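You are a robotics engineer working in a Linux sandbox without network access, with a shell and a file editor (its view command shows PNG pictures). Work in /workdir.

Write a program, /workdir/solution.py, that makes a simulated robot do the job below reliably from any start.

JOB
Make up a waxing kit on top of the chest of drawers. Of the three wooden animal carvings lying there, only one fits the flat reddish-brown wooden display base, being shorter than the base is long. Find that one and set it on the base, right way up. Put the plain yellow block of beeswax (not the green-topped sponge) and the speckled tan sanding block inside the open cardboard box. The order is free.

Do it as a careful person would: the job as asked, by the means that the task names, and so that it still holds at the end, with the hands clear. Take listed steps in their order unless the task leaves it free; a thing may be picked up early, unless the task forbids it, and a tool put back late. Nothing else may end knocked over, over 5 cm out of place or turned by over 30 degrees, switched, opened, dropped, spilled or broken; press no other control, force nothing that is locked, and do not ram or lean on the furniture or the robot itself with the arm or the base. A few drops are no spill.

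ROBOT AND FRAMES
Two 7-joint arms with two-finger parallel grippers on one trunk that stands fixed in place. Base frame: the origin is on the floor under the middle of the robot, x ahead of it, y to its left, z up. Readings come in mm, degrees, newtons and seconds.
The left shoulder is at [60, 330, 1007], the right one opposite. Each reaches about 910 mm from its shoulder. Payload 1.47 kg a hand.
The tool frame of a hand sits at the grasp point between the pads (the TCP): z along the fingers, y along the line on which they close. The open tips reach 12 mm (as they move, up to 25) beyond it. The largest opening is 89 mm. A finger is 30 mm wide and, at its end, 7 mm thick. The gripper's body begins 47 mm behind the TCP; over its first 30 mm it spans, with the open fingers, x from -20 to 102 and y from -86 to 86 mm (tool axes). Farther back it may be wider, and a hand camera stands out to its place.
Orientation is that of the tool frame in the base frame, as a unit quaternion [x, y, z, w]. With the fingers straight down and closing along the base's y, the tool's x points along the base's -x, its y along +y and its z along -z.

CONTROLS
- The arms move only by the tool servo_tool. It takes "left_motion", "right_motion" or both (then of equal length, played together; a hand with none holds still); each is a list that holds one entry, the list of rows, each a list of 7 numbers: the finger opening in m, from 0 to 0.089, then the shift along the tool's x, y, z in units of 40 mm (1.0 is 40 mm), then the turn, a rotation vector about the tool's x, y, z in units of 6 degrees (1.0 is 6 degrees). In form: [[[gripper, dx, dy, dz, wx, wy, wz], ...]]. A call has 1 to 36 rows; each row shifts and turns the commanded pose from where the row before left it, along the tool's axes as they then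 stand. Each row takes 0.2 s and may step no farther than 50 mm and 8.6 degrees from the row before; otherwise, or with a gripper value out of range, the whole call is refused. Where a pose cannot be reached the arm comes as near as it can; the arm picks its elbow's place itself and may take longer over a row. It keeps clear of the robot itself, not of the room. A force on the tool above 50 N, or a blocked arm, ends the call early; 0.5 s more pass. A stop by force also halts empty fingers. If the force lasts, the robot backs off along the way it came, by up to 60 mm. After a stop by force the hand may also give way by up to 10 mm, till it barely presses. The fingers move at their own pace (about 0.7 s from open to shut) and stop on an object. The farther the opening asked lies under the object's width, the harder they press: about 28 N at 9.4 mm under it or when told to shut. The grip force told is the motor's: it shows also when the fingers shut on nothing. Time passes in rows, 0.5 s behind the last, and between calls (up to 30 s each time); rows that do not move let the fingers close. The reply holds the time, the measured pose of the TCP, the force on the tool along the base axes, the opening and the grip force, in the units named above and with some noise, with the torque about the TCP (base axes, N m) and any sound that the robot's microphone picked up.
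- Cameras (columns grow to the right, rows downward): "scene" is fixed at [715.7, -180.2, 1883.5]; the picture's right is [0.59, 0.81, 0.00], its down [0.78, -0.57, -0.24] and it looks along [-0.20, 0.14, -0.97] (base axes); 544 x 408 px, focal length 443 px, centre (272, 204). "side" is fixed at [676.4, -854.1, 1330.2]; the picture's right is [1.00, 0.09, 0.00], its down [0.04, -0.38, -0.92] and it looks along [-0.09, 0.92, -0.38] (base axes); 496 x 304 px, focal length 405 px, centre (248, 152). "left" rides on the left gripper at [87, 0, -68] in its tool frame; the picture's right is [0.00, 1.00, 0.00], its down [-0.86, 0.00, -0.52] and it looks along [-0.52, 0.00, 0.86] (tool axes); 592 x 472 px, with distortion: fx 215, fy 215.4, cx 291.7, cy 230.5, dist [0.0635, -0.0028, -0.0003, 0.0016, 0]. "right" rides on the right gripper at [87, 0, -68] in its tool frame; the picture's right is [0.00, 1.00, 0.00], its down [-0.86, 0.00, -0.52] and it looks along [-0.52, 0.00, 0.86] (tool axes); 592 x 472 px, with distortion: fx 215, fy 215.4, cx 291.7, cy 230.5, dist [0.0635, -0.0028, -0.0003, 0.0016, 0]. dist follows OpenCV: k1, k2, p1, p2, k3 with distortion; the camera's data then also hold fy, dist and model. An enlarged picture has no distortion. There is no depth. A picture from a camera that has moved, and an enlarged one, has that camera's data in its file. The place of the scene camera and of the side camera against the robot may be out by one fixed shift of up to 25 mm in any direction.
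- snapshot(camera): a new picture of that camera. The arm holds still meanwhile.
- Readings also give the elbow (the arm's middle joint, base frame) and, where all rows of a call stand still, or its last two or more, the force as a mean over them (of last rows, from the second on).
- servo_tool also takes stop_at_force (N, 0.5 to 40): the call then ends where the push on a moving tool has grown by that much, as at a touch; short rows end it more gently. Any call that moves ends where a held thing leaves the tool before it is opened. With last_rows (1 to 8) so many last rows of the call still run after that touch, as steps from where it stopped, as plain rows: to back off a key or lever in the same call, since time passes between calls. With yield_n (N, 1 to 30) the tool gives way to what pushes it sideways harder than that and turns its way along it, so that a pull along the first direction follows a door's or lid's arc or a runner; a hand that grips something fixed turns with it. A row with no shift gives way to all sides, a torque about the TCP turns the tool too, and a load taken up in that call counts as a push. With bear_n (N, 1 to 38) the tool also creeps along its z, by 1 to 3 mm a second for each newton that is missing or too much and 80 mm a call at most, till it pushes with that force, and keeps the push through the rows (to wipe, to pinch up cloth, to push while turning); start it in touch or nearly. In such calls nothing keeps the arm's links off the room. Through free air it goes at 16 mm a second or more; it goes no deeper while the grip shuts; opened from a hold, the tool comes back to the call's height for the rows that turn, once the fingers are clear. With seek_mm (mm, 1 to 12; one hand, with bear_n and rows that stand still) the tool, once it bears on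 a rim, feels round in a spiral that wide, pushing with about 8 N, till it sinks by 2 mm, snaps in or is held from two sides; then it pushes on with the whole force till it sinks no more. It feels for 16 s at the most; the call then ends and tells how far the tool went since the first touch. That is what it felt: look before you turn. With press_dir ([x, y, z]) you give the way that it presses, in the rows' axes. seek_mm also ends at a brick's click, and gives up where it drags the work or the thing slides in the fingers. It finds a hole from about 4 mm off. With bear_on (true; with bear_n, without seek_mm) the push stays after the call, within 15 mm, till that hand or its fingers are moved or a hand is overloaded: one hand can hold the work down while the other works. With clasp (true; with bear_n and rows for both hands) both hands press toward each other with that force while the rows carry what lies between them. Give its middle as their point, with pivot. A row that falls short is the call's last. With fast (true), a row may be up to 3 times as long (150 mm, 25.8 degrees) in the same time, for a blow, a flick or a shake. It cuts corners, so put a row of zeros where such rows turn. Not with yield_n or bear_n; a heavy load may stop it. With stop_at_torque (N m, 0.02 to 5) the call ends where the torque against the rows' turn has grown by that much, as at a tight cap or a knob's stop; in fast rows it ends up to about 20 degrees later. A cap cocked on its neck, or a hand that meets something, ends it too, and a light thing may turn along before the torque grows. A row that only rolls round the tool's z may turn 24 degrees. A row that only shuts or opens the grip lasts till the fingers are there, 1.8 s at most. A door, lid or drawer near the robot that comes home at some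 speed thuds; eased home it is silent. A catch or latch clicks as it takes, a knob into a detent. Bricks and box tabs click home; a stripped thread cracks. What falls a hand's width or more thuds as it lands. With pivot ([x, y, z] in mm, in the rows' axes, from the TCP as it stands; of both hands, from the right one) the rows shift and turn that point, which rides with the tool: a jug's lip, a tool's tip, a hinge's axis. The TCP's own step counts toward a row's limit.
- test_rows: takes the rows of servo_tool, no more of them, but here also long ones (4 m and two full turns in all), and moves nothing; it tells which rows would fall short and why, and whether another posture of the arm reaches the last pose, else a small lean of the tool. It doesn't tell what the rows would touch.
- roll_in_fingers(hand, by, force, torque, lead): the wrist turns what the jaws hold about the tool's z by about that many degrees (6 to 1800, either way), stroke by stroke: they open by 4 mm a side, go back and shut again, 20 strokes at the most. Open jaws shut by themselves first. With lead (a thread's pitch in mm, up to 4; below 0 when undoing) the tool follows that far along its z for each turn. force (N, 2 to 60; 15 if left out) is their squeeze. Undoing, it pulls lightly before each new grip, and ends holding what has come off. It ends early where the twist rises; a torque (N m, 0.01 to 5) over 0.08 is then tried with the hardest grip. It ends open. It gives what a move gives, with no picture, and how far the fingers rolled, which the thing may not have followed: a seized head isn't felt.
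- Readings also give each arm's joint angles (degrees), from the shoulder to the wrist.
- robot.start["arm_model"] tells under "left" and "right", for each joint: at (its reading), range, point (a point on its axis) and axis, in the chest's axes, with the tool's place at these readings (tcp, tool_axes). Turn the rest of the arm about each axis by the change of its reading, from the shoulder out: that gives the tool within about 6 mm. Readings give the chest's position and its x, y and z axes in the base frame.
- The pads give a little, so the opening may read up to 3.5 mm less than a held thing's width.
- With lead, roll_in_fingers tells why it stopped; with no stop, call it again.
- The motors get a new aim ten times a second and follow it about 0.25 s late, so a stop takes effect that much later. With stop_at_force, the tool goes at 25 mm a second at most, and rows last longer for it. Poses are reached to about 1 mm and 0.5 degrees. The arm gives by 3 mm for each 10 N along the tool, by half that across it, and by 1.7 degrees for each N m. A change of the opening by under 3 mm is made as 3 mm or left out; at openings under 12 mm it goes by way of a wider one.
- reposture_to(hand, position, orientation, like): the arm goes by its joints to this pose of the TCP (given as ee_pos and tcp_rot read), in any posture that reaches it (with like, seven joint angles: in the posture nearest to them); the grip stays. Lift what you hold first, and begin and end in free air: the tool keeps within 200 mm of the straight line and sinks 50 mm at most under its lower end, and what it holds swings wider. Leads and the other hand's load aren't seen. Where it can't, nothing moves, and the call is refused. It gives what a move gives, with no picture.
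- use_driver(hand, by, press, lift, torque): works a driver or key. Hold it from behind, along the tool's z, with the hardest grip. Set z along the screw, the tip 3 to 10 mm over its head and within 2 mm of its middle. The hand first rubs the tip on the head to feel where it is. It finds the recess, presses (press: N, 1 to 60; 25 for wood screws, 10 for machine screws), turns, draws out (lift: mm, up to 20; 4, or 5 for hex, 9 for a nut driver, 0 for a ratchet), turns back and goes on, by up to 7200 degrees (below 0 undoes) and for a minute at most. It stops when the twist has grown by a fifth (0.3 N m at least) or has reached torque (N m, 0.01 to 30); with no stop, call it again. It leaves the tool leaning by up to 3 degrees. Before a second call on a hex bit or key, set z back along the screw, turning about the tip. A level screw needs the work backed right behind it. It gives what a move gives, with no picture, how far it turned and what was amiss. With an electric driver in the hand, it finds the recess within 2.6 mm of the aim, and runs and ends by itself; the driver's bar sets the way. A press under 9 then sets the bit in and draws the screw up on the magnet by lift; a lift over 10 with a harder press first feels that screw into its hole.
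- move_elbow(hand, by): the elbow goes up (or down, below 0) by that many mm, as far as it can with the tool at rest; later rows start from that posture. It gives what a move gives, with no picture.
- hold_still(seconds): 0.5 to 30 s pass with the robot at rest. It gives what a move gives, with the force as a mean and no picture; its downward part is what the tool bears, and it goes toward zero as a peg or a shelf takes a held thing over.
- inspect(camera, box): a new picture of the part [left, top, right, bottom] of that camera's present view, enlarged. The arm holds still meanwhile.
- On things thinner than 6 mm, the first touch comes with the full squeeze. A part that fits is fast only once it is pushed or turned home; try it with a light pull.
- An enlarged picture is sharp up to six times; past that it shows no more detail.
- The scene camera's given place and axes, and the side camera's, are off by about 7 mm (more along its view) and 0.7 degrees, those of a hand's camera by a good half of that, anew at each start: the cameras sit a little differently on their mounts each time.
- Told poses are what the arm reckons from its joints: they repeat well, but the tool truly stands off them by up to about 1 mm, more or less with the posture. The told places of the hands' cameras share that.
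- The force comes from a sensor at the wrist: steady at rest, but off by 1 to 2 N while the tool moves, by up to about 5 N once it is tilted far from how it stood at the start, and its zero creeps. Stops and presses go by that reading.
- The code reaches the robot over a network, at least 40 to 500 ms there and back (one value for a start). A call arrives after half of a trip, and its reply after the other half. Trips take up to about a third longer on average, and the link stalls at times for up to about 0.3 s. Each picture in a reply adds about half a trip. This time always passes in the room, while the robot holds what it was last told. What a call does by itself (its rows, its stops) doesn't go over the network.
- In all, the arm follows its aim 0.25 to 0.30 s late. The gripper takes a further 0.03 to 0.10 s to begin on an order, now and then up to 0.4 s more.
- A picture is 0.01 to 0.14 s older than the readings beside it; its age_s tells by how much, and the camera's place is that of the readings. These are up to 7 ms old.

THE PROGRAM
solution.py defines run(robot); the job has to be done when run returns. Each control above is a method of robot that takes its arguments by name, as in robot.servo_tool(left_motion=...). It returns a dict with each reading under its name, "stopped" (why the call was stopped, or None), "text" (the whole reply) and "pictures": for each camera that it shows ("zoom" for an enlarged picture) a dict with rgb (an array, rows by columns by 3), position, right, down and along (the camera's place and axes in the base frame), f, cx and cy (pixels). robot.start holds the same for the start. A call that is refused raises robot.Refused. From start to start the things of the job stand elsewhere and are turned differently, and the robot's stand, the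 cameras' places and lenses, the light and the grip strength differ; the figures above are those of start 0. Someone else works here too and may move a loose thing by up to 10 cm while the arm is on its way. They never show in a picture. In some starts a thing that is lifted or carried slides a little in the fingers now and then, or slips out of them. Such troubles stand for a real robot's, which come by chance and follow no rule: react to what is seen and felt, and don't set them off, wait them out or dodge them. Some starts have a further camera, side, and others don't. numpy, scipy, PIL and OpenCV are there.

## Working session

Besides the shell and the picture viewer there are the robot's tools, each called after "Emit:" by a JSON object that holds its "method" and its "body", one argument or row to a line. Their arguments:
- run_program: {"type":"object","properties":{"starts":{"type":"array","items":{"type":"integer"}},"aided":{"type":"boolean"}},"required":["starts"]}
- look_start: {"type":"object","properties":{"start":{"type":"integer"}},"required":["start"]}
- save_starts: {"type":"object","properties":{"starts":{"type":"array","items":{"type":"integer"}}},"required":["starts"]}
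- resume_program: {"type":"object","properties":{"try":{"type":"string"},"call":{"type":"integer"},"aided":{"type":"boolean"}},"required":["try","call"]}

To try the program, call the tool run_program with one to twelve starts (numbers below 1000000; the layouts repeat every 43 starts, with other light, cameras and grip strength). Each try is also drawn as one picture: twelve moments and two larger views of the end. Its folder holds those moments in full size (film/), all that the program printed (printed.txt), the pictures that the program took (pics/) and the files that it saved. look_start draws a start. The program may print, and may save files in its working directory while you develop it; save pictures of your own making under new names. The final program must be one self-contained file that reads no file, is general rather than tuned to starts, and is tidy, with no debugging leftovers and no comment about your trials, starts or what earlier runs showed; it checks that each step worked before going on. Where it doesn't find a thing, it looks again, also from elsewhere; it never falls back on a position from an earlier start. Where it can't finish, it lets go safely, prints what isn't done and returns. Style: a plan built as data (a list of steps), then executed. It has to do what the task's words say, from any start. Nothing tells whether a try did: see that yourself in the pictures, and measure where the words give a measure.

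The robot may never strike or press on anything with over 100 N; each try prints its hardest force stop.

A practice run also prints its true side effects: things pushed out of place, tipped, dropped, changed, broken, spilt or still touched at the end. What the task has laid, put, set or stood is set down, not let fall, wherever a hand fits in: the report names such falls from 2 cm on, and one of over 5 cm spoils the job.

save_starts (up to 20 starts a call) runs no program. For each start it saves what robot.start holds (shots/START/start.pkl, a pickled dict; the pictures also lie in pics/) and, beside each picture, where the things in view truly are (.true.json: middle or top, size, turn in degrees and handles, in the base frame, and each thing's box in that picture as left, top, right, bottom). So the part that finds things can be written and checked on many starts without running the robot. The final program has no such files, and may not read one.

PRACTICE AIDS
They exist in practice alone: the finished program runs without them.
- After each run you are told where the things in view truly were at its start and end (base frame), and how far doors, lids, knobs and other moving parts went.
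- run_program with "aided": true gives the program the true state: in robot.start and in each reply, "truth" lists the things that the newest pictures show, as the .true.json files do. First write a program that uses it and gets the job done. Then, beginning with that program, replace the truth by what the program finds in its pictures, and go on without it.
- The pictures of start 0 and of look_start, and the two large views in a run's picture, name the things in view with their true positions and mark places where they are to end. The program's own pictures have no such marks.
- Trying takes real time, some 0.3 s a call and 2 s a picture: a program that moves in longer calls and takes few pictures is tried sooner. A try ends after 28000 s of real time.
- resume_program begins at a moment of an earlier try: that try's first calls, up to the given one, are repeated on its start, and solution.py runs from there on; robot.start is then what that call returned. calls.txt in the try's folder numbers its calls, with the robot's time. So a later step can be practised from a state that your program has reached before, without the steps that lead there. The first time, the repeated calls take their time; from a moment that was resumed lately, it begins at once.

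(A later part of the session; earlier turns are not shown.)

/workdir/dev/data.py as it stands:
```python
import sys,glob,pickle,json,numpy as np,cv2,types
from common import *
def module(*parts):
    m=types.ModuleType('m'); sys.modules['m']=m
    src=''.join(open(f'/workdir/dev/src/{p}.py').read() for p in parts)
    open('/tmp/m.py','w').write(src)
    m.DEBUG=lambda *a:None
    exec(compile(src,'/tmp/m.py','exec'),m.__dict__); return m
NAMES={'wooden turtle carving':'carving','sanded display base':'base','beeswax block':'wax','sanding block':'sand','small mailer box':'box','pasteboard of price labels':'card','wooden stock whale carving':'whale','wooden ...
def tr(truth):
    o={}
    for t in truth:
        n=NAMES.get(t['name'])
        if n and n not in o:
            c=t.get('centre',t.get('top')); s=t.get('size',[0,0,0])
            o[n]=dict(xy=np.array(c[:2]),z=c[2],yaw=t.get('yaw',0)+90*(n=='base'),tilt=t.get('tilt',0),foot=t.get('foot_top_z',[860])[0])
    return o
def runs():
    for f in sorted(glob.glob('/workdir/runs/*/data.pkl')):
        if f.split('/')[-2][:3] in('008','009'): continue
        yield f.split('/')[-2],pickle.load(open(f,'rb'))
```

```bash
cd /workdir/dev/src; cat b_see.py; cat b_world.py
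```

```text
# ---------------------------------------------------------------- pictures

def undistorted(picture):
    """The picture as a pinhole camera would give it, and a mask of the part that holds data."""
    rgb = np.dstack([picture['rgb'], np.ones(picture['rgb'].shape[:2])]).astype(np.float32)
    if 'dist' in picture:
        f, cx, cy = picture['f'], picture['cx'], picture['cy']
        lens, pinhole = (np.array([[f, 0, cx], [0, fy, cy], [0, 0, 1]]) for fy in (picture['fy'], f))
        rgb = cv2.undistort(rgb, lens, np.array(picture['dist']), None, pinhole)
    return rgb[..., :3], rgb[..., 3] > 0.99


def project(picture, camera, points):
    local = (points - camera[:3, 3]) @ camera[:3, :3]
    pixels = local[..., :2] / np.maximum(local[..., 2:], 1) * picture['f'] + (picture['cx'], picture['cy'])
    return np.clip(pixels, -2e4, 2e4)


def at_pixels(image, pixels):
    """The image's values at the nearest pixels; its border stands for all that lies beyond."""
    columns = np.clip(pixels[..., 0] + 0.5, 0, image.shape[1] - 1).astype(int)
    return image[np.clip(pixels[..., 1] + 0.5, 0, image.shape[0] - 1).astype(int), columns]


def grown(mask, by):
    return cv2.dilate(mask.astype(np.uint8), cv2.getStructuringElement(cv2.MORPH_ELLIPSE, (2 * by + 1,) * 2)) > 0


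def normals(pixels, pixels_ahead):
    along = pixels_ahead - pixels
    return along[:, ::-1] * (1, -1) / (np.linalg.norm(along, axis=1, keepdims=True) + 1e-9)


def align(image, pixels_of, normal, start, spread, reaches, least_step):
    """Fit parameters so that model points lie where the image falls off along their normals.

    Returns the parameters and, for each point, whether it ends on such an edge.
    """
    def fall(pixels):
        return np.subtract(*(ndimage.map_coordinates(image, np.moveaxis(pixels + side * normal[:, None], -1, 0)[::-1],
                                                     order=1, mode='nearest') for side in (-0.8, 0.8)))

    values, spread = np.array(start, float), np.array(spread, float)
    for reach in reaches:
        pixels, shifts = pixels_of(values), np.arange(-reach, reach + 0.01, 0.25)
        steps = fall(pixels[:, None] + shifts[:, None] * normal[:, None])
        peak = np.maximum(steps - 0.6 * steps.max(1, keepdims=True), 0) + 1e-9
        miss, found = peak @ shifts / peak.sum(1), steps.max(1) > least_step
        jacobian = np.array([((pixels_of(values + 0.01 * unit) - pixels) * normal).sum(1) / 0.01
                             for unit in np.eye(len(values))]).T
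        change = np.zeros(len(values))
        for scale in (reach, reach / 2, reach / 4, 0.5, 0.5):
            weight = found / (1 + ((miss - jacobian @ change) / scale) ** 2) / 0.6 ** 2
            change = np.linalg.solve(jacobian.T @ (jacobian * weight[:, None]) + np.diag(spread ** -2),
                                     jacobian.T @ (weight * miss) - (values - start) / spread ** 2)
        values = values + change
    return values, found & (np.abs(miss - jacobian @ change) < 1.2)


def camera_mount(picture, opening):
    """The pose of a hand's camera in the tool frame, found from where it sees the fingers."""
    edges = [((-9, 0, 10.29), (9, 0, 10.29), 8), ((-14.15, 0, -19), (-14.15, 0, 6), 8),
             ((14, 2.6, 11.59), (14, 5.6, 11.59), 4), ((15.5, 7.47, 7), (15.5, 7.47, -2), 5),
             ((7, 14.81, -5), (7, 14.81, -19), 7)]
    points = np.concatenate([np.linspace(a, b, count) for a, b, count in edges]) + (0, opening / 2, 0)
    ahead = points + np.concatenate([np.tile(np.subtract(b, a) / 100, (count, 1)) for a, b, count in edges])
    points, ahead = np.r_[points, ahead * (1, -1, 1)], np.r_[ahead, points * (1, -1, 1)]
    nominal = pose(86.8, 0, -68, pitch=-31.13) @ pose(yaw=90)

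    def mount(error):
        return pose(*error[:3]) @ nominal @ pose(0, 0, 0, *error[3:])

    normal = normals(project(picture, nominal, points), project(picture, nominal, ahead))
    bright = cv2.GaussianBlur(undistorted(picture)[0].max(2), (0, 0), 0.6) + 10
    shifts = np.array(list(product(np.arange(-15, 15.1, 1.5), repeat=3)))
    pixels = project(picture, nominal, points - shifts[:, None])
    contrast = np.log(at_pixels(bright, pixels - 2.5 * normal) / at_pixels(bright, pixels + 2.5 * normal))
    shift = shifts[np.clip(-contrast, -0.7, 0.7).mean(1).argmax()]
    error, _ = align(-bright, lambda error: project(picture, mount(error), points), normal,
                     np.r_[shift, 0, 0, 0], (8, 8, 8, 0.25, 0.25, 0.25), (6, 4, 3, 2, 2), 6)
    return mount(error)


@dataclass
class Look:
    """How a thing stands out. Colours are log(R/G), log(G/B) and log(G), less those of the bare top."""
    edge: tuple                                # the mix of them that is higher on the thing than round it
    hue: tuple                                 # the bounds of the first less 0.45 of the second, which shade hardly changes
    warmth: tuple                              # the bounds of the second


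LOOKS = {'box': Look((0, 1, 0), (-0.28, -0.05), (0.18, 2)),
         'labels': Look((-0.8, 0.5, 0.3), (-0.42, -0.14), (-0.3, 0.22)),
         'base': Look((0.3, 0.8, 0), (-0.025, 0.2), (0.13, 0.55)),
         'wax': Look((0, 1, 0), (-0.9, -0.2), (0.32, 2)),
         'sand': Look((0, 1, 0.1), (-0.26, -0.025), (0.1, 0.42))}
AGAINST_CARD = {'sand': (14, -6.3, 1), 'wax': (-7, 6, 1)}   # mixes that are higher by 1 on a block in the box
AGAINST_WOOD = (0, 9, 0)                       # and on a carving


class View:
    """A picture with its camera's pose, as colours relative to the bare top."""

    def __init__(self, picture, camera=None, hiding=()):
        if camera is None:
            camera = np.eye(4)
            camera[:3] = np.array([picture[key] for key in ('right', 'down', 'along', 'position')]).T
        self.picture, self.camera = picture, camera
        rgb, data = undistorted(picture)
        light = np.log(cv2.GaussianBlur(rgb, (0, 0), 0.9) + 4)
        colour = np.dstack([light[..., 0] - light[..., 1], light[..., 1] - light[..., 2], light[..., 1]])
        self.seen = ~grown(~np.pad(data[1:-1, 1:-1], 1), 3) & ~grown(self.cover(hiding), 5)
        smooth = cv2.GaussianBlur(colour, (0, 0), 2)
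        tint = smooth - np.percentile(smooth[data], 15, axis=0)
        wood = self.seen & (tint[..., 0] > 0.12) & (tint[..., 1] < 0.1 + 0.6 * tint[..., 0])
        bare = np.median(smooth[wood], 0) if wood.sum() > 500 else np.median(smooth[data], 0)
        self.colour, self.smooth = colour - bare, smooth - bare

    def pixels(self, points):
        return project(self.picture, self.camera, points)

    def on_level(self, pixels, height):
        """Where the rays through these pixels meet a level plane."""
        rays = (pixels - (self.picture['cx'], self.picture['cy'])) / self.picture['f']
        rays = np.c_[rays, np.ones(len(rays))] @ self.camera[:3, :3].T
        return self.camera[:2, 3] + rays[:, :2] * (height - self.camera[2, 3]) / np.minimum(rays[:, 2:], -0.05)

    def cover(self, parts, fine=1):
        """The mask of what these convex parts, each given by points, cover in the picture."""
        mask = np.zeros(np.multiply(self.picture['rgb'].shape[:2], fine), np.uint8)
        for points in parts:
            points = points[(points - self.camera[:3, 3]) @ self.camera[:3, 2] > 5]
            if len(points) > 2:
                hull = cv2.convexHull(np.round(self.pixels(points) * 8 * fine).astype(np.int32))
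                cv2.fillConvexPoly(mask, hull, 1, shift=3)
        return mask > 0

    def silhouette(self, *things):
        return self.cover(part for thing in things for part in thing.parts())

    def free_of(self, things):
        return self.seen & ~grown(self.silhouette(*things), 2)

    def shows(self, thing, free):
        """The share of a thing's foot that is in plain view."""
        return at_pixels(free, self.pixels(apply(thing.at, thing.outline()))).mean()

    def doubt(self, thing):
        """How far off a fit may be, which grows with the distance and with the slant of the view."""
        ray = self.camera[:3, 3] - thing.at[:3, 3] - (0, 0, 20)
        return np.linalg.norm(ray) ** 3 / ray[2] ** 2 / 150

    # -- the top

    def top_points(self):
        """The outline of the largest patch that has the top's colour, in the base frame."""
        bare = self.seen & (np.abs(self.smooth[..., 0]) < 0.08) & (np.abs(self.smooth[..., 1]) < 0.11)
        bare = grown(~grown(~bare, 3), 4)
        outlines = cv2.findContours(bare.astype(np.uint8), cv2.RETR_EXTERNAL, cv2.CHAIN_APPROX_SIMPLE)[0]
        if not outlines:
            return np.zeros((0, 2))
        return self.on_level(max(outlines, key=cv2.contourArea)[:, 0].astype(float), TOP)

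    # -- things of known shape

    @staticmethod
    def has_colour(name, colours, play=0.05):
        values = np.stack([colours[..., 0] - 0.45 * colours[..., 1], colours[..., 1]], -1)
        low, high = np.transpose([LOOKS[name].hue, LOOKS[name].warmth])
        return ((values + play > low) & (values - play < high)).all(-1)

    def search(self, model, places, free):
        """The few poses among the places at which a thing's rims best match the picture."""
        coarse = 1.7 if model.name == 'box' else 1.0
        image = np.where(free, self.colour @ np.float32(LOOKS[model.name].edge), np.nan)
        middles = self.pixels(np.c_[places, np.full(len(places), TOP + model.size[2])])
        places = places[self.has_colour(model.name, at_pixels(self.smooth, middles)) & at_pixels(free, middles)]
        rims = np.array([model.rims(-5 * coarse), model.rims(5 * coarse)])
        turns = np.arange(0, 180, 7.5 / coarse)
        scores = np.zeros((len(turns), len(places)))
        for row, turn in zip(scores, turns):
            points = (rims @ pose(yaw=turn)[:3, :3].T + (0, 0, TOP)) + np.c_[places, 0 * places[:, 0]][:, None, None, None]
            inside, outside = np.moveaxis(at_pixels(image, self.pixels(points)).min(2), 1, 0)
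            contrast = np.clip((inside - outside) / 0.17, -0.3, 1)
            row[:] = np.nansum(contrast, 1) / np.maximum(np.isfinite(contrast).sum(1), 0.7 * contrast.shape[1])
        best = []
        while len(best) < 3 and scores.size and scores.max() > 0.35:
            turn, place = np.unravel_index(scores.argmax(), scores.shape)
            best.append(replace(model, at=pose(*places[place], TOP, turns[turn])))
            scores[:, np.linalg.norm(places - places[place], axis=1) < 20] = 0
        return best

    def refine(self, thing, free):
        """Fit a thing's silhouette to the picture. Returns it and the share of it that matches."""
        image = (self.colour @ np.float32(LOOKS[thing.name].edge)).astype(np.float32)
        scale = self.picture['f'] / np.linalg.norm(thing.at[:3, 3] + (0, 0, thing.size[2]) - self.camera[:3, 3])
        spread = (1, 30, 30, 20) + (3, 3, 3, 3) * (thing.name == 'box')   # blur (px), x, y, yaw, flaps

        def moved(change):
            return replace(thing, at=thing.at @ pose(*change[1:3], 0, change[3]),
                           leans=thing.leans + (change[4:] if len(change) > 4 else 0))

        def rim_pixels(change):
            return self.pixels(moved(change).edge_points()[0][used]) + change[0] * normal[used]

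        for reaches in ((np.clip(9 * scale, 4, 14), 4), (3, 2)):
            pixels, ahead = (self.pixels(points) for points in thing.edge_points())
            normal, covered = normals(pixels, ahead), self.cover(thing.parts(), fine=4)
            normal[at_pixels(covered, 4 * (pixels + 2 * normal))] *= -1
            inside, near, far = (at_pixels(covered, 4 * (pixels + by * normal)) for by in (-1, 0.5, 4))
            on_rim = inside & ~near & ~far
            used = on_rim & at_pixels(free, pixels + 3 * normal) & at_pixels(free, pixels - 3 * normal)
            if used.sum() < 0.3 * max(on_rim.sum(), 20):
                return thing, 0.0
            change, matched = align(image, rim_pixels, normal[used], np.zeros(len(spread)), spread, reaches, 0.035)
            thing = moved(change)
        return thing, matched.sum() / max(used.sum(), 0.6 * on_rim.sum()) * self.colour_fits(thing, free)

    def colour_fits(self, thing, free):
        """How well the upper face has the thing's colour, from 0 to 1."""
        face = self.smooth[self.cover([apply(thing.at, thing.rims(-4)[1])]) & free]
        if len(face) < 20 or self.has_colour(thing.name, face).mean() < 0.5:
            return 0.0
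        return 1.0 if self.has_colour(thing.name, np.median(face, 0), play=0) else 0.7

    def trace(self, outline, poses, mix, glints=1):
        """The pose at which a mix of colours falls off best all round an outline, and how well.

        Glints up to that many pixels wide are filled in beforehand.
        """
        outward = np.c_[normals(*(np.roll(outline[:, :2], by, 0) for by in (1, -1))), np.zeros(len(outline))]
        outward *= np.sign(((outline - outline.mean(0)) * outward).sum())
        image = np.where(self.seen, ndimage.grey_closing(self.colour @ np.float32(mix), glints), np.nan)
        inside, outside = (at_pixels(image, self.pixels(apply(poses, outline + by * outward))) for by in (-3, 2))
        fall = ndimage.uniform_filter1d(np.nan_to_num(inside - outside), 3, axis=1, mode='wrap')
        scores = np.clip(fall, -0.5, 1).mean(1)
        best = np.argmax(scores + 0.1 * np.clip(fall, 1, 3).mean(1))
        return poses[best], scores[best]

    # -- things of any shape

    def blobs(self, top, known):
        """Masks of the patches on the top that are neither bare nor known things."""
        area = self.cover([apply(top.at, top.rims(25).reshape(-1, 3))]) & self.free_of(known)
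        warm = self.colour[..., :2] @ np.float32((0.4, 0.8))
        bare = (area & (np.abs(self.colour[..., 0]) < 0.25) & ~grown(warm > 0.1, 3)).astype(np.float32)
        local = cv2.GaussianBlur(warm * bare, (0, 0), 10) / (cv2.GaussianBlur(bare, (0, 0), 10) + 0.02)
        mask = area & ((warm - np.minimum(local, 0) > 0.15) & (self.colour[..., 0] > -0.08) | (self.colour[..., 0] < -0.4))
        labels, count = ndimage.label(ndimage.binary_fill_holes(~grown(~grown(mask, 2), 2)))
        sizes = np.bincount(labels.ravel())
        return [labels == k for k in range(1, count + 1) if sizes[k] > 60]

    def footprint(self, blob, height):
        outline = max(cv2.findContours(blob.astype(np.uint8), cv2.RETR_EXTERNAL, cv2.CHAIN_APPROX_NONE)[0], key=len)
        return self.on_level(outline[:, 0].astype(float), TOP + height)

    def as_obstacle(self, blob):
        """The blob as something to keep clear of, or None if it is a mere sliver."""
        outline = self.footprint(blob, 15)
        thing = rectangle('obstacle', outline, OBSTACLE_HEIGHT)
        if cv2.contourArea(np.float32(outline)) < 14 * thing.size[0]:
            return None
        return replace(thing, size=tuple(np.add(thing.size, (10, 10, 0))))

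    def as_carving(self, blob):
        """The blob as a wooden carving, measured along its axis of symmetry, or None."""
        outline = self.footprint(blob, CARVING_HEIGHT * 0.4)
        if np.median(self.colour[blob][:, 0]) < 0.04 or not 45 < np.ptp(outline, axis=0).max() < 200:
            return None
        centre, middle = outline.mean(0), 110
        plan = cv2.fillPoly(np.zeros((2 * middle + 1,) * 2, np.uint8), [np.round(outline - centre + middle).astype(np.int32)], 1)
        depth = cv2.distanceTransform(plan, cv2.DIST_L2, 5)
        if depth.max() < 17:
            return None
        inner = np.argwhere(depth > 0.6 * depth.max())[:, ::-1]
        core, lengthwise = inner.mean(0), bearing(np.linalg.eigh(np.cov(inner.T))[1][:, 1])

        def symmetry(turn):
            turned = cv2.warpAffine(plan, cv2.getRotationMatrix2D(tuple(core), turn, 1) + np.c_[np.zeros((2, 2)), middle - core], plan.shape)
            return (turned & turned[::-1]).sum()

        body = pose(*(centre + core - middle), TOP, max(lengthwise + spaced(40, 1.5), key=symmetry))
        local = apply(np.linalg.inv(body), np.c_[outline, np.full(len(outline), TOP)])
        if -local[:, 0].min() > local[:, 0].max():
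            body, local = body @ pose(yaw=180), local * (-1, -1, 1)
        ahead = (local[:, 0].min() + local[:, 0].max()) / 2
        size = (np.ptp(local[:, 0]), 2 * np.abs(local[:, 1]).max(), CARVING_HEIGHT)
        return Thing('carving', body @ pose(x=ahead), size, waist=2 * float(depth.max()), grip_at=-ahead,
                     shape=(local - (ahead, 0, -0.4 * CARVING_HEIGHT))[::max(1, len(local) // 50)])


def rectangle(name, points, height):
    """The smallest rectangular thing that holds the points."""
    centre, size, turn = cv2.minAreaRect(np.float32(points))
    return Thing(name, pose(*centre, TOP, turn + 90 * (size[0] < size[1])), (max(size), min(size), height))


def hand_parts(tool, opening):
    """The fingers and the body of a hand as convex parts, for hiding them in its camera's picture."""
    pad, tip = opening / 2, fingertip(opening)
    finger = [(x, pad + y, tip + z) for x in (-15, 15) for y, z in ((0, 0), (8, 0), (0, -40), (16, -12), (19, -48))]
    knuckle = [(x, y, z) for x in (-13, 13) for y, z in ((pad + 3, tip - 40), (pad + 20, tip - 30), (pad + 50, tip - 70), (5, -70))]
    body = [(x, y, z) for x, z in ((26, -47), (34, -85), (-25, -47)) for y in (-55, 55)]
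    return [apply(tool, np.multiply(part, (1, side, 1))) for part in (finger, knuckle) for side in (1, -1)] + [apply(tool, body)]


# ---------------------------------------------------------------- what lies where

class World:
    """The top and the things on it, as last seen."""

    def __init__(self, top=None, things=()):
        self.top, self.things = top, dict(things)
        self.top_points = np.zeros((0, 2))
        self.fallen = set()                    # what has slipped from a hand and not been set down since

    def __getitem__(self, name):
        if name not in self.things:
            raise Trouble(f'the {WORDS[name]} was not found')
        return self.things[name]

    def present(self, *names):
        return [self.things[name] for name in names if name in self.things]

    def others(self, *names):
        return [thing for name, thing in self.things.items() if name not in names]

    def overhang(self, thing, at):
        """How far a thing at these poses sticks out over each of the top's four edges."""
        points = apply(np.linalg.inv(self.top.at), thing.foot(at))[..., :2]
        return (np.concatenate([points, -points], -1) - np.tile(self.top.size[:2], 2) / 2).max(-2)

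    def carries(self, name, other, inset=0.0):
        pair = self.present(name, other)
        return len(pair) == 2 and pair[0].holds(pair[1], inset)

    def in_box(self, name):
        return name in BLOCKS and self.carries('box', name)

    def sure_of(self, name):
        """Whether a thing has been seen since a hand last let go of it."""
        return name in self.things and np.isfinite(self[name].doubt)

    def packed(self, name):
        return self.in_box(name) and self.sure_of(name)

    def mounted(self):
        return self.carries('base', 'carving', inset=26) and self.sure_of('carving') and 'carving' not in self.fallen

    def missing(self):
        return [name for name in WORDS if name not in self.things]

    def loose_blocks(self):
        return [block.name for block in self.present(*BLOCKS) if not self.in_box(block.name)]

    def note(self, thing):
        """Keep a thing's new pose, resting on what is under it; what it carries goes along."""
        riders = {'box': BLOCKS, 'base': ('carving',)}.get(thing.name, ())
        for rider in self.present(*riders):
            if self.carries(thing.name, rider.name):
                self.things[rider.name] = replace(rider, at=thing.at @ np.linalg.inv(self[thing.name].at) @ rider.at)
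        self.things[thing.name] = thing
        height = CARD * self.in_box(thing.name) + SIZES['base'][2] * (thing.name == 'carving' and self.carries('base', 'carving'))
        self.things[thing.name] = replace(thing, at=pose(*thing.xy, TOP + height, yaw_of(thing.at)))

    def taken(self, thing):
        """Whether another thing is known to stand at this thing's place."""
        for other in self.others(thing.name):
            if 'labels' in (thing.name, other.name):
                if np.linalg.norm(thing.xy - other.xy) < 25:
                    return True
            elif (other.holds(thing) or thing.holds(other)) and thing.name != 'box' and {thing.name, other.name} != {'base', 'carving'}:
                return True
        return False

    # -- learning from pictures

    def extend_top(self, view):
        self.top_points = np.r_[self.top_points, view.top_points()]
        if len(self.top_points):
            self.top = rectangle('top', self.top_points, 0)

    def vantage(self, along, depth):
        """A place over the top, in quarters of its length and depth from its middle, and the way across it."""
        if self.top is None:
            raise Trouble('the chest of drawers was not found')
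        across = self.top.at[:2, 1] * np.sign(self.top.at[:2, 1] @ self.top.xy)
        offset = along * self.top.size[0] * across[::-1] * (-1, 1) + depth * self.top.size[1] * across
        return self.top.xy + offset / 4, bearing(across)

    def take_in(self, views, sought=(), held=None):
        """Bring the things up to date with some views. Returns the names of those that were seen."""
        seen = set()
        rounds = [(('box',), self.fits_on_top), (BLOCKS, self.fits_in_box),
                  (('labels', 'base', *BLOCKS), self.fits_on_top), (('carving',), self.fits_of_carving)]
        for names, fits_of in rounds:
            fits = [(replace(thing, doubt=view.doubt(thing)), score) for view in views
                    for name in names if name != held and name not in seen
                    for thing, score in fits_of(view, name, name in sought)]
            for thing, _ in sorted(fits, key=lambda fit: fit[0].doubt / 60 - fit[1]):
                if thing.name not in seen and (fits_of == self.fits_in_box or not self.taken(thing)):
                    seen.add(thing.name)
                    self.update(thing, thing.name in sought)
        return seen

    def update(self, thing, sought):
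        """Go by a new fit, unless an earlier and better one agrees with it."""
        for known in self.present(thing.name):
            if thing.name != 'carving' and abs(wrap(yaw_of(thing.at) - yaw_of(known.at))) > 90:
                thing = replace(thing, at=thing.at @ pose(yaw=180), leans=np.roll(thing.leans, 2))
            if not sought and thing.doubt > known.doubt and not moved(known, thing):
                return
        self.note(thing)

    def fits_on_top(self, view, name, sought):
        """Fits of a thing of known shape, where it was and, if need be, anywhere else in view."""
        free = view.free_of([] if name == 'box' else self.present('box'))
        fits, known = [], self.things.get(name)
        if known:
            if not sought and (view.doubt(known) > 7 or view.shows(known, free) < 0.7):
                return []
            fits = [fit for fit in [view.refine(known, free)] if fit[1] > (0.5 if sought else 0.7)]
            if not sought and (fits or name not in BLOCKS):
                return fits
        places = apply(self.top.at, np.c_[tuple(grid(*(spaced(side / 2, 5) for side in self.top.size[:2]), [0]))])[:, :2]
        places = places[np.linalg.norm(places - view.camera[:2, 3], axis=1) < 1.3 * (view.camera[2, 3] - TOP)]
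        length, width, height = SIZES[name]
        stances = [(SIZES[name], 0.7)] + [((length, height, width), 0.85), ((width, height, length), 0.85)] * (name in BLOCKS)
        for size, least in stances:
            found = [view.refine(guess, free) for guess in view.search(Thing(name, pose(), size), places, free)]
            fits += [fit for fit in found if fit[1] > least]
            if fits or not sought:
                break
        return fits

    def fits_in_box(self, view, name, sought):
        """The fit of a block on the box's floor or on the other block, if the camera looks in."""
        if 'box' not in self.things or view.doubt(self['box']) > 3.5:
            return []
        box, block = self['box'], Thing(name, pose(), SIZES[name])
        along, across, turn = grid(spaced(81, 3), spaced(36, 3), np.arange(0, 180, 5))
        poses = pose(along, across, CARD, turn)
        poses = poses[(np.abs(block.foot(poses)[..., :2]) < np.array(box.size[:2]) / 2 + 3).all((1, 2))]
        for height in (0, 27) if sought else (0,):
            at, score = view.trace(block.rims(0)[1], box.at @ pose(z=height) @ poses, AGAINST_CARD[name])
            if score > (0.6 if sought else 0.75):
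                return [(replace(block, at=at), score)]
        return []

    def fits_of_carving(self, view, name, sought):
        """Carvings that are clearly shorter than the base; failing that, the known one's outline."""
        known = self.things.get(name)
        if known and not sought:
            return []
        fits, around = [], self.present('box', 'base', *BLOCKS)
        for blob in view.blobs(self.top, around):
            carving = view.as_carving(blob)
            if carving and max(carving.size[:2]) < SIZES['base'][0] - 15 and self.top.holds(carving):
                closer = view.doubt(carving) < (known.doubt * known.holds(carving) if known and self.sure_of(name) else 7)
                alike = known and np.allclose((*carving.size, carving.waist), (*known.size, known.waist), atol=16)
                if alike or closer and view.free_of(around)[grown(blob, 2)].all():
                    fits.append((carving, 1.0))
        if fits or not known:
            return fits
        at = known.at
        for reach, step, turns in ((108, 6, spaced(180, 12)), (18, 1.5, np.r_[spaced(18, 2), 180 + spaced(18, 2)])):
            x, y, yaw = grid(spaced(reach, step), spaced(reach, step), turns)
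            at, score = view.trace(known.shape, at @ pose(x, y, 0, yaw), AGAINST_WOOD, glints=4)
        return [(replace(known, at=at), score)] * bool(score > 0.62)

    def map_all(self, views):
        """Find the things of the job, and take whatever else stands on the top as obstacles."""
        self.things = {name: thing for name, thing in self.things.items() if thing.name != 'obstacle'}
        self.take_in(views, self.missing())
        found = []
        for view in views:
            for blob in view.blobs(self.top, self.others('labels')):
                thing = view.as_obstacle(blob)
                if thing and self.top.holds(thing, inset=10):
                    found.append(replace(thing, doubt=view.doubt(thing) * (1 if view.seen[grown(blob, 2)].all() else 3)))
        for count, thing in enumerate(sorted(found, key=lambda thing: thing.doubt)):
            if not any(other.holds(thing, inset=-8) or thing.holds(other) for other in self.others()):
                self.things[count] = thing


def moved(before, after):
    """Whether two sightings of a thing differ by more than they may be off."""
    distance, angle = apart(before.at, after.at)
    return max(distance, angle) > 6 + min(before.doubt + after.doubt, 12)
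```

```bash
cd /workdir/dev; cat dry.py; sed -n 25,50p src/c_plan.py
```

```text
from data import *
import time,io,contextlib,multiprocessing as mp
M=module('a_geom','b_see','b_world','c_plan','d_exec')
def layout(i):
    T=truth(i); T.update({k:v for k,v in (truth(i+43) if i+43<60 else {}).items() if k not in T}); t=tr(T.values())
    if 'card' in t: card=M.pose(*t['card']['xy'],860,t['card']['yaw'])
    elif not any('price label' in k for k in T):
        v=M.View(load(i)['pictures']['scene']); pl=np.c_[tuple(M.grid(np.arange(550,700,4),np.arange(-300,100,4)))]
        f=max((v.refine(g,v.seen) for g in v.search(M.Thing('labels',M.pose(),M.SIZES['labels']),pl,v.seen)),key=lambda f:f[1])[0]
        card=M.pose(588 if f.xy[0]<605 else 638,f.xy[1],860)
    else:
        off={'dolphin':(-16,-25),'turtle':(-16,25),'shark':(16,-25),'whale':(16,25)}
        n=next(n for n in off if n+' price label' in T); l=T[n+' price label']; card=M.pose(*l['centre'][:2],860,l['yaw']+90)@M.pose(-off[n][0],-off[n][1])
    th={n:M.Thing(n,M.pose(*o['xy'],860,o['yaw']),M.SIZES[n],doubt=2.) for n,o in t.items() if n in M.SIZES}
    th['labels']=M.Thing('labels',card@M.pose(yaw=90),M.SIZES['labels'],doubt=2.)
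    th['carving']=M.Thing('carving',M.pose(*t['carving']['xy'],860,t['carving']['yaw'])@M.pose(2.5),(80,79,24),waist=46.,grip_at=-16.,doubt=2.)
    for k,(x,y,a,s) in enumerate(((42,390,0,(158,90,48)),(275,370,0,(160,80,48)),(160,510,90,(120,80,48)))): th[k]=M.Thing('obstacle',card@M.pose(x,y,0,a),s)
    tops=[]
    if abs(M.yaw_of(card))<5: tops=[M.Thing('top',M.pose(card[0,3]+161,y,860,90),(1006,503,0)) for y in(134,84,34,-16,-66)]
    else: tops=[M.Thing('top',card@M.pose(161,y,0,90),(1006,503,0)) for y in(230,200,170,140,110,80,50)]
    for top in tops:
        if all(top.holds(x,15) for x in th.values()) and top.holds(th['box'],60): break
    return top,th
class FakeArm(M.Arm):
    def __init__(s,job,hand): s.job,s.hand,s.order,s.load,s.parked,s.width=job,hand,M.OPEN,None,False,M.OPEN; s.at=M.hand_pose(350,150*(1 if hand=='left' else -1),1200,0,0)
    def move(s,tools,step=30,turn=6,touch=None):
        if M.slack(s.hand,np.array(tools)).min()<-8: raise M.Trouble('out of reach')
        s.parked=False; path=[s.at]
        for t in tools: path+=list(M.between(path[-1],t,10,4))
        j=s.job; sl=M.slack(s.hand,np.array(path)).min(); j.slack=min(j.slack,sl)
        skip=[s.load.name] if s.load else []
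        W=j.world.without(*skip,j.target); c=M.clearance(M.apply(np.array(path),M.hand_points(round(s.load.grasp.width if s.load else s.order))),W.solids())
        if c<j.clear[0]: j.clear=(c,j.ctx)
        s.at=path[-1]; return False
    def grip(s,o): s.order=min(o,M.OPEN); s.width=s.order or s.job.expect; return s.width
    def swing_to(s,t): s.at=t; s.parked=False; s.width=s.order=M.OPEN
class Dry(M.Job):
    def __init__(s,i,seed):
        s.arms={h:FakeArm(s,h) for h in M.SHOULDERS}; s.world=M.Planner(*layout(i)); s.home=None; s.slack=1e9; s.clear=(1e9,''); s.log=[]; s.target=None; s.ctx=''
        s.rng=np.random.default_rng([i,seed]); s.todo={n for n in('carving','wax','sand') if seed and s.rng.random()<.6}
    def survey(s): pass
    def observe(s,arm,*names):
        W=s.world; n=names[0]
        if n in s.todo and arm.at[2,3]<1060:
            s.todo.discard(n); t=W[n]
            for _ in range(100):
                a=s.rng.uniform(0,6.3); r=s.rng.uniform(40,100); at=M.pose(*(t.xy+r*np.array([np.cos(a),np.sin(a)])),860,M.yaw_of(t.at)+s.rng.uniform(-25,25))
                if W.overhang(t,at).max()<0 and all(M.gap(at,t.size,o.at,o.size)>(20 if o.name=='box' else 8) for o in W.others(n)): W.things[n]=M.replace(t,at=at); s.log.append('~'+n); break
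        for m in names:
            if m in W.things: W.things[m]=M.replace(W[m],doubt=2.)
        return True
    def take(s,name,grasp):
        s.expect=grasp.width; s.target=name; s.ctx=name; a=super().take(name,grasp)
        s.log.append(f'{name}:{grasp.hand[0]}'); return a
    def shift(s,*a): s.log.append('shift'); super().shift(*a)
    def slide_box(s,way): a=s.world['box'].xy; super().slide_box(way); s.log.append('%d'%np.linalg.norm(a-s.world['box'].xy))
def one(a):
    i,seed=a; t0=time.time(); j=Dry(i,seed); M.Job=lambda r:j; o=io.StringIO()
    with contextlib.redirect_stdout(o): M.run(None)
    L=o.getvalue().strip().split('\n'); tro={l.split(': ')[-1] for l in L[:-1] if 'not where' not in l}
    W=j.world; turn=round(abs(float(M.wrap(M.yaw_of(W['carving'].at)-M.yaw_of(W['base'].at),180))))
    return ('Not' in L[-1] or bool(tro) or j.slack<0 or j.clear[0]<-3), f"{i}/{seed} {'FAIL' if 'Not' in L[-1] else 'ok'} {' '.join(j.log)} t{turn} sl{j.slack:.0f} cl{j.clear[0]:.0f}{j.clear[1]} {time.time()-t0:.0f}s {tro or ''}"
if __name__=='__main__':
    jobs=[(i,s) for s in eval(sys.argv[2]) for i in eval(sys.argv[1])]; n=0
    with mp.Pool(2) as p:
        for bad,l in p.imap(one,jobs):
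            n+='FAIL' in l
            if bad or len(sys.argv)<4: print(l,flush=True)
    print(n,'failed of',len(jobs))
def draw(W,extra=(),txt=''):
    im=np.full((520,700,3),255,np.uint8); f=lambda P:np.c_[350-(P[:,1]-W.top.xy[1])*.55,260-(P[:,0]-W.top.xy[0]+50)*.55].astype(np.int32)
    for h,s in M.SHOULDERS.items():
        for r in(600,700,800): cv2.circle(im,tuple(f(s[None])[0].tolist()),int(r*.55),(220,220,220))
    for t,c in [(W.top,(0,0,0))]+[(t,{'wax':(220,180,0),'sand':(200,0,200),'box':(120,80,0),'base':(200,0,0),'carving':(0,150,0)}.get(t.name,(120,120,120))) for t in W.others()]+[(t,(0,0,255)) for t in extra]:
        cv2.polylines(im,[f(M.apply(t.at,t.outline()))],True,c,2 if c!=(0,0,255) else 1)
        if t.name=='carving': cv2.polylines(im,[f(M.apply(t.at,[(0,0,0),(50,0,0)]))],True,c,2)
    return label(im,txt)
HAND_ROOM = (pose(x=25), (170, 190))           # what the hand takes up round a block, clear of the box
BOX_ROOM = (250, 165)                          # the box with its flaps


def take_across(hand, thing, turn, tilt, grip_at, depth, roll=0.0, spare=18.0):
    """The grasp whose fingertips end depth under the top of a thing, closing across it."""
    width = thing.waist or thing.size[1 - turn // 90 % 2]
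    tips = pose(yaw=turn) @ hand_pose(grip_at, 0, thing.size[2] - depth, 0, tilt, roll)
    return Grasp(hand, backed_off(tips, fingertip(width)), width, min(OPEN, width + spare))


def carving_grasp(hand, carving, turn, tilt, skew):
    """Across the body, behind the limbs, with the pads' lowest corner just above the top.

    The pads are centred on the body's widest point, some way up; a dome held off it is squeezed out.
    """
    lean = np.radians(tilt)
    ahead, depth = 15 * np.cos(lean) - 7.5 / np.tan(2 * lean), carving.size[2] - 3 - 15 * np.sin(lean)
    grasp = take_across(hand, carving, turn + skew, tilt, ahead, depth, spare=16)
    return replace(grasp, tool=pose(x=carving.grip_at - 1.5 - 0.3 * abs(skew)) @ grasp.tool)


def packing_grasp(hand, block, turn=0):
    how = PACKING[block.name]
    return take_across(hand, block, turn, how.tilt, min(how.grip_at, block.size[0] / 5), 13)
```

```bash
cd /workdir/dev; sed -i 's/def move(s,tools,step=30,turn=6,touch=None):/def move(s,tools,step=30,turn=6,touch=None,within=8):/; s/s.home=None; s.slack=1e9/s.home=None; s.mounting_tries=0; s.slack=1e9/; s/grip_at=-16\./grip_at=-6./' dry.py; (time python dry.py "range(43)" "[0,1,2]" q) 2>&1 | tail -40
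```

```text
35/1 FAIL carving:l shift ~sand t25 sl19 cl1carving 99s {'the box cannot be brought within reach.'}
42/1 ok carving:l shift ~wax box:r 72 ~sand wax:r box:r 72 shift sand:r box:r 60 sand:r box:r 60 t0 sl17 cl-1sand 39s {'the box cannot be brought within reach.'}
6/2 FAIL carving:l shift ~sand shift sand:r shift ~wax t0 sl16 cl0carving 126s {'the box cannot be brought within reach.'}
2 failed of 129

real	6m50.613s
user	13m19.474s
sys	0m7.310s
```

Emit:
{"method": "run_program", "body": {
  "starts": [30,32,33,34,35,36],
  "aided": true
}}

```text
start 30: the program ran to its end; ended at 368 s after 197 calls; force stops 0; side effects: none; picture: runs/020_start30/film.png
truly, at the start (base frame, mm): wooden turtle carving middle [625.0, 80.0, 872.0], turned -97.0 degrees; sanded display base middle [758.0, 112.0, 870.0], turned -154.0 degrees; beeswax block middle [653.0, -252.0, 872.0], turned 1.0 degrees; small mailer box top [849.0, -139.0, 863.0], turned 172.0 degrees; sanding block middle [641.0, -366.0, 875.0], turned -31.0 degrees; dolphin price label middle [572.0, -148.0, 861.0], turned -90.0 degrees; turtle price label middle [572.0, -98.0, 861.0], turned -90.0 degrees
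truly, at the end (base frame, mm): wooden turtle carving middle [760.0, 113.0, 892.0], turned -64.0 degrees; sanded display base middle [758.0, 112.0, 870.0], turned -154.0 degrees; beeswax block middle [908.0, -145.0, 876.0], turned 38.0 degrees; small mailer box top [849.0, -140.0, 863.0], turned 171.0 degrees; sanding block middle [810.0, -133.0, 879.0], turned 32.0 degrees
truly, parts that move: small mailer box second short flap turns from 0 (shut) to 110 (open) degrees: 102 at the start, 99.9 to 102 on the way, 99.9 at the end; small mailer box front long flap turns from 0 (shut) to 110 (open) degrees: 104 at the start, 104 to 104.3 on the way, 104.3 at the end; small mailer box back long flap turns from 0 (shut) to 110 (open) degrees: 100 at the start, 100 to 100.1 on the way, 100.1 at the end; small mailer box first short flap turns from 0 (shut) to 110 (open) degrees: 98 at the start, 98 to 101.7 on the way, 101.7 at the end; top chest drawer slides from 0 (shut) to 393 (open) mm: 0 at the start, 0 to 0 on the way, 0 at the end
Trying to put the sanding block in the box: the sanding block is not where it was.
Trying to put the beeswax in the box: the beeswax slipped out of the fingers.
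Trying to put the beeswax in the box: the beeswax slipped out of the fingers.
The waxing kit is made up.

start 32: the program ran to its end; ended at 280 s after 166 calls; force stops 0; side effects: none; picture: runs/020_start32/film.png
truly, at the start (base frame, mm): wooden turtle carving middle [358.0, 513.0, 872.0], turned 92.0 degrees; sanded display base middle [463.0, 725.0, 870.0], turned 54.0 degrees; beeswax block middle [531.0, 443.0, 872.0], turned -39.0 degrees; small mailer box top [771.0, 520.0, 863.0], turned -39.0 degrees; sanding block middle [721.0, 208.0, 875.0], turned 114.0 degrees; whale price label middle [431.0, 438.0, 861.0], turned -45.0 degrees; turtle price label middle [408.0, 415.0, 861.0], turned -45.0 degrees; pasteboard of price labels middle [437.0, 409.0, 861.0], turned 45.0 degrees; shark price label middle [466.0, 402.0, 861.0], turned -45.0 degrees; dolphin price label middle [443.0, 380.0, 861.0], turned -45.0 degrees; small mailer box first short flap middle [681.0, 592.0, 969.0], turned to 98.0 degrees (shut 0.0, open 110.0); small mailer box front long flap middle [726.0, 464.0, 973.0], turned to 104.0 degrees (shut 0.0, open 110.0); wooden stock whale carving middle [191.0, 714.0, 879.0], turned 45.0 degrees; small mailer box back long flap middle [815.0, 575.0, 973.0], turned to 100.0 degrees (shut 0.0, open 110.0); top chest drawer middle [458.0, 571.0, 730.0], slid to 0.0 (shut 0.0, open 393.0)
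truly, at the end (base frame, mm): wooden turtle carving middle [469.0, 721.0, 892.0], turned 143.0 degrees; sanded display base middle [463.0, 725.0, 870.0], turned 54.0 degrees; beeswax block middle [813.0, 485.0, 876.0], turned 8.0 degrees; small mailer box top [769.0, 520.0, 863.0], turned -39.0 degrees; sanding block middle [740.0, 545.0, 879.0], turned -180.0 degrees; dolphin price label middle [443.0, 380.0, 861.0], turned -45.0 degrees; turtle price label middle [408.0, 415.0, 861.0], turned -45.0 degrees; pasteboard of price labels middle [437.0, 409.0, 861.0], turned 45.0 degrees; shark price label middle [466.0, 402.0, 861.0], turned -45.0 degrees; whale price label middle [431.0, 438.0, 861.0], turned -45.0 degrees
truly, parts that move: small mailer box first short flap turns from 0 (shut) to 110 (open) degrees: 98 at the start, 98 to 101.4 on the way, 100.3 at the end; small mailer box front long flap turns from 0 (shut) to 110 (open) degrees: 104 at the start, 104 to 104 on the way, 104 at the end; small mailer box back long flap turns from 0 (shut) to 110 (open) degrees: 100 at the start, 100 to 100.6 on the way, 100.6 at the end; top chest drawer slides from 0 (shut) to 393 (open) mm: 0 at the start, 0 to 0 on the way, 0 at the end; small mailer box second short flap turns from 0 (shut) to 110 (open) degrees: 102 at the start, 102 to 102 on the way, 102 at the end; second chest drawer slides from 0 (shut) to 393 (open) mm: 0 at the start, 0 to 0 on the way, 0 at the end
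Trying to set the carving that fits on the display base: the short carving slipped out of the fingers.
Trying to put the sanding block in the box: the sanding block slipped out of the fingers.
The waxing kit is made up.

start 33: the program ran to its end; ended at 278 s after 148 calls; force stops 0; side effects: none; picture: runs/020_start33/film.png
truly, at the start (base frame, mm): wooden turtle carving middle [542.0, 66.0, 872.0], turned -78.0 degrees; sanded display base middle [804.0, 163.0, 870.0], turned -11.0 degrees; beeswax block middle [533.0, -253.0, 872.0], turned 41.0 degrees; small mailer box top [852.0, -162.0, 863.0], turned -126.0 degrees; sanding block middle [656.0, -247.0, 875.0], turned 24.0 degrees; turtle price label middle [544.0, -45.0, 861.0], turned -90.0 degrees; whale price label middle [576.0, -45.0, 861.0], turned -90.0 degrees; dolphin price label middle [544.0, -95.0, 861.0], turned -90.0 degrees; pasteboard of price labels middle [560.0, -70.0, 861.0], turned 0.0 degrees; shark price label middle [576.0, -95.0, 861.0], turned -90.0 degrees
truly, at the end (base frame, mm): wooden turtle carving middle [804.0, 165.0, 892.0], turned -76.0 degrees; sanded display base middle [804.0, 163.0, 870.0], turned -11.0 degrees; beeswax block middle [886.0, -116.0, 876.0], turned 6.0 degrees; small mailer box top [853.0, -162.0, 863.0], turned -126.0 degrees; sanding block middle [831.0, -197.0, 879.0], turned 15.0 degrees
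truly, parts that move: small mailer box front long flap turns from 0 (shut) to 110 (open) degrees: 104 at the start, 101 to 104.7 on the way, 101 at the end; small mailer box second short flap turns from 0 (shut) to 110 (open) degrees: 102 at the start, 101.9 to 102 on the way, 102 at the end; small mailer box back long flap turns from 0 (shut) to 110 (open) degrees: 100 at the start, 100 to 102 on the way, 102 at the end; small mailer box first short flap turns from 0 (shut) to 110 (open) degrees: 98 at the start, 98 to 99.2 on the way, 99.2 at the end; top chest drawer slides from 0 (shut) to 393 (open) mm: 0 at the start, 0 to 0 on the way, 0 at the end
The waxing kit is made up.

start 34: the program ran to its end; ended at 380 s after 208 calls; force stops 0; side effects: none; picture: runs/020_start34/film.png
truly, at the start (base frame, mm): wooden turtle carving middle [655.0, 123.0, 872.0], turned -107.0 degrees; sanded display base middle [816.0, 149.0, 870.0], turned 90.0 degrees; beeswax block middle [673.0, -218.0, 872.0], turned -145.0 degrees; small mailer box top [864.0, -67.0, 863.0], turned -131.0 degrees; sanding block middle [850.0, -271.0, 875.0], turned -177.0 degrees; dolphin price label middle [622.0, -138.0, 861.0], turned -90.0 degrees
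truly, at the end (base frame, mm): wooden turtle carving middle [817.0, 150.0, 892.0], turned 173.0 degrees; sanded display base middle [816.0, 149.0, 870.0], turned 90.0 degrees; beeswax block middle [909.0, -22.0, 876.0], turned -177.0 degrees; small mailer box top [865.0, -63.0, 863.0], turned -130.0 degrees; sanding block middle [842.0, -95.0, 879.0], turned -170.0 degrees
truly, parts that move: small mailer box front long flap turns from 0 (shut) to 110 (open) degrees: 104 at the start, 100.9 to 104 on the way, 100.9 at the end; small mailer box first short flap turns from 0 (shut) to 110 (open) degrees: 98 at the start, 97.9 to 98 on the way, 97.9 at the end; small mailer box second short flap turns from 0 (shut) to 110 (open) degrees: 102 at the start, 102 to 102.1 on the way, 102.1 at the end; small mailer box back long flap turns from 0 (shut) to 110 (open) degrees: 100 at the start, 100 to 100.6 on the way, 100.6 at the end; top chest drawer slides from 0 (shut) to 393 (open) mm: 0 at the start, 0 to 0 on the way, 0 at the end
Trying to set the carving that fits on the display base: the fingers closed to 0 mm on the short carving.
Trying to put the beeswax in the box: the beeswax slipped out of the fingers.
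The waxing kit is made up.

start 35: the program ran to its end; ended at 312 s after 168 calls; force stops 0; side effects: none; picture: runs/020_start35/film.png
truly, at the start (base frame, mm): wooden turtle carving middle [590.0, 104.0, 872.0], turned 95.0 degrees; sanded display base middle [842.0, 94.0, 870.0], turned 138.0 degrees; beeswax block middle [640.0, -368.0, 872.0], turned -31.0 degrees; small mailer box top [767.0, -151.0, 863.0], turned -93.0 degrees; sanding block middle [895.0, -401.0, 875.0], turned -125.0 degrees; small mailer box front long flap middle [694.0, -147.0, 973.0], turned to 104.0 degrees (shut 0.0, open 110.0); dolphin price label middle [622.0, -135.0, 861.0], turned -90.0 degrees
truly, at the end (base frame, mm): wooden turtle carving middle [845.0, 95.0, 892.0], turned -153.0 degrees; sanded display base middle [842.0, 94.0, 870.0], turned 138.0 degrees; beeswax block middle [776.0, -94.0, 876.0], turned 40.0 degrees; small mailer box top [769.0, -151.0, 863.0], turned -93.0 degrees; sanding block middle [767.0, -191.0, 879.0], turned -133.0 degrees
truly, parts that move: small mailer box front long flap turns from 0 (shut) to 110 (open) degrees: 104 at the start, 100.9 to 104 on the way, 100.9 at the end; small mailer box first short flap turns from 0 (shut) to 110 (open) degrees: 98 at the start, 98 to 99.3 on the way, 99.3 at the end; small mailer box back long flap turns from 0 (shut) to 110 (open) degrees: 100 at the start, 100 to 100 on the way, 100 at the end; small mailer box second short flap turns from 0 (shut) to 110 (open) degrees: 102 at the start, 102 to 102 on the way, 102 at the end; top chest drawer slides from 0 (shut) to 393 (open) mm: 0 at the start, 0 to 0 on the way, 0 at the end
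Trying to put the beeswax in the box: the fingers closed to 0 mm on the beeswax.
The waxing kit is made up.

start 36: the program ran to its end; ended at 499 s after 261 calls; force stops 0; side effects: none; picture: runs/020_start36/film.png
truly, at the start (base frame, mm): wooden turtle carving middle [592.0, 95.0, 872.0], turned 21.0 degrees; sanded display base middle [796.0, 77.0, 870.0], turned 166.0 degrees; beeswax block middle [520.0, -184.0, 872.0], turned 83.0 degrees; small mailer box top [726.0, -145.0, 863.0], turned 87.0 degrees; sanding block middle [582.0, -324.0, 875.0], turned 88.0 degrees; small mailer box back long flap middle [656.0, -141.0, 973.0], turned to 100.0 degrees (shut 0.0, open 110.0); dolphin price label middle [572.0, -176.0, 861.0], turned -90.0 degrees; turtle price label middle [572.0, -126.0, 861.0], turned -90.0 degrees; pasteboard of price labels middle [588.0, -151.0, 861.0], turned 0.0 degrees; shark price label middle [604.0, -176.0, 861.0], turned -90.0 degrees; whale price label middle [604.0, -126.0, 861.0], turned -90.0 degrees; small mailer box second short flap middle [733.0, -29.0, 968.0], turned to 102.0 degrees (shut 0.0, open 110.0)
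truly, at the end (base frame, mm): wooden turtle carving middle [794.0, 76.0, 892.0], turned -15.0 degrees; sanded display base middle [796.0, 77.0, 870.0], turned 166.0 degrees; beeswax block middle [733.0, -89.0, 876.0], turned 39.0 degrees; small mailer box top [726.0, -145.0, 863.0], turned 87.0 degrees; sanding block middle [724.0, -184.0, 879.0], turned 47.0 degrees; small mailer box back long flap middle [655.0, -141.0, 973.0], turned to 101.8 degrees (shut 0.0, open 110.0)
truly, parts that move: small mailer box back long flap turns from 0 (shut) to 110 (open) degrees: 100 at the start, 100 to 101.8 on the way, 101.8 at the end; small mailer box second short flap turns from 0 (shut) to 110 (open) degrees: 102 at the start, 102 to 102 on the way, 102 at the end; small mailer box front long flap turns from 0 (shut) to 110 (open) degrees: 104 at the start, 104 to 104 on the way, 104 at the end; small mailer box first short flap turns from 0 (shut) to 110 (open) degrees: 98 at the start, 98 to 98 on the way, 98 at the end; top chest drawer slides from 0 (shut) to 393 (open) mm: 0 at the start, 0 to 0 on the way, 0 at the end
Trying to set the carving that fits on the display base: the short carving is not to be seen where it was.
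Trying to set the carving that fits on the display base: the display base is not to be seen where it was.
Trying to set the carving that fits on the display base: the display base is not to be seen where it was.
Trying to set the carving that fits on the display base: the display base is not to be seen where it was.
Trying to set the carving that fits on the display base: the display base is not to be seen where it was.
Trying to set the carving that fits on the display base: the short carving slipped out of the fingers.
Trying to put the beeswax in the box: the beeswax slipped out of the fingers.
Trying to set the carving that fits on the display base: the short carving slipped out of the fingers.
The waxing kit is made up.
```

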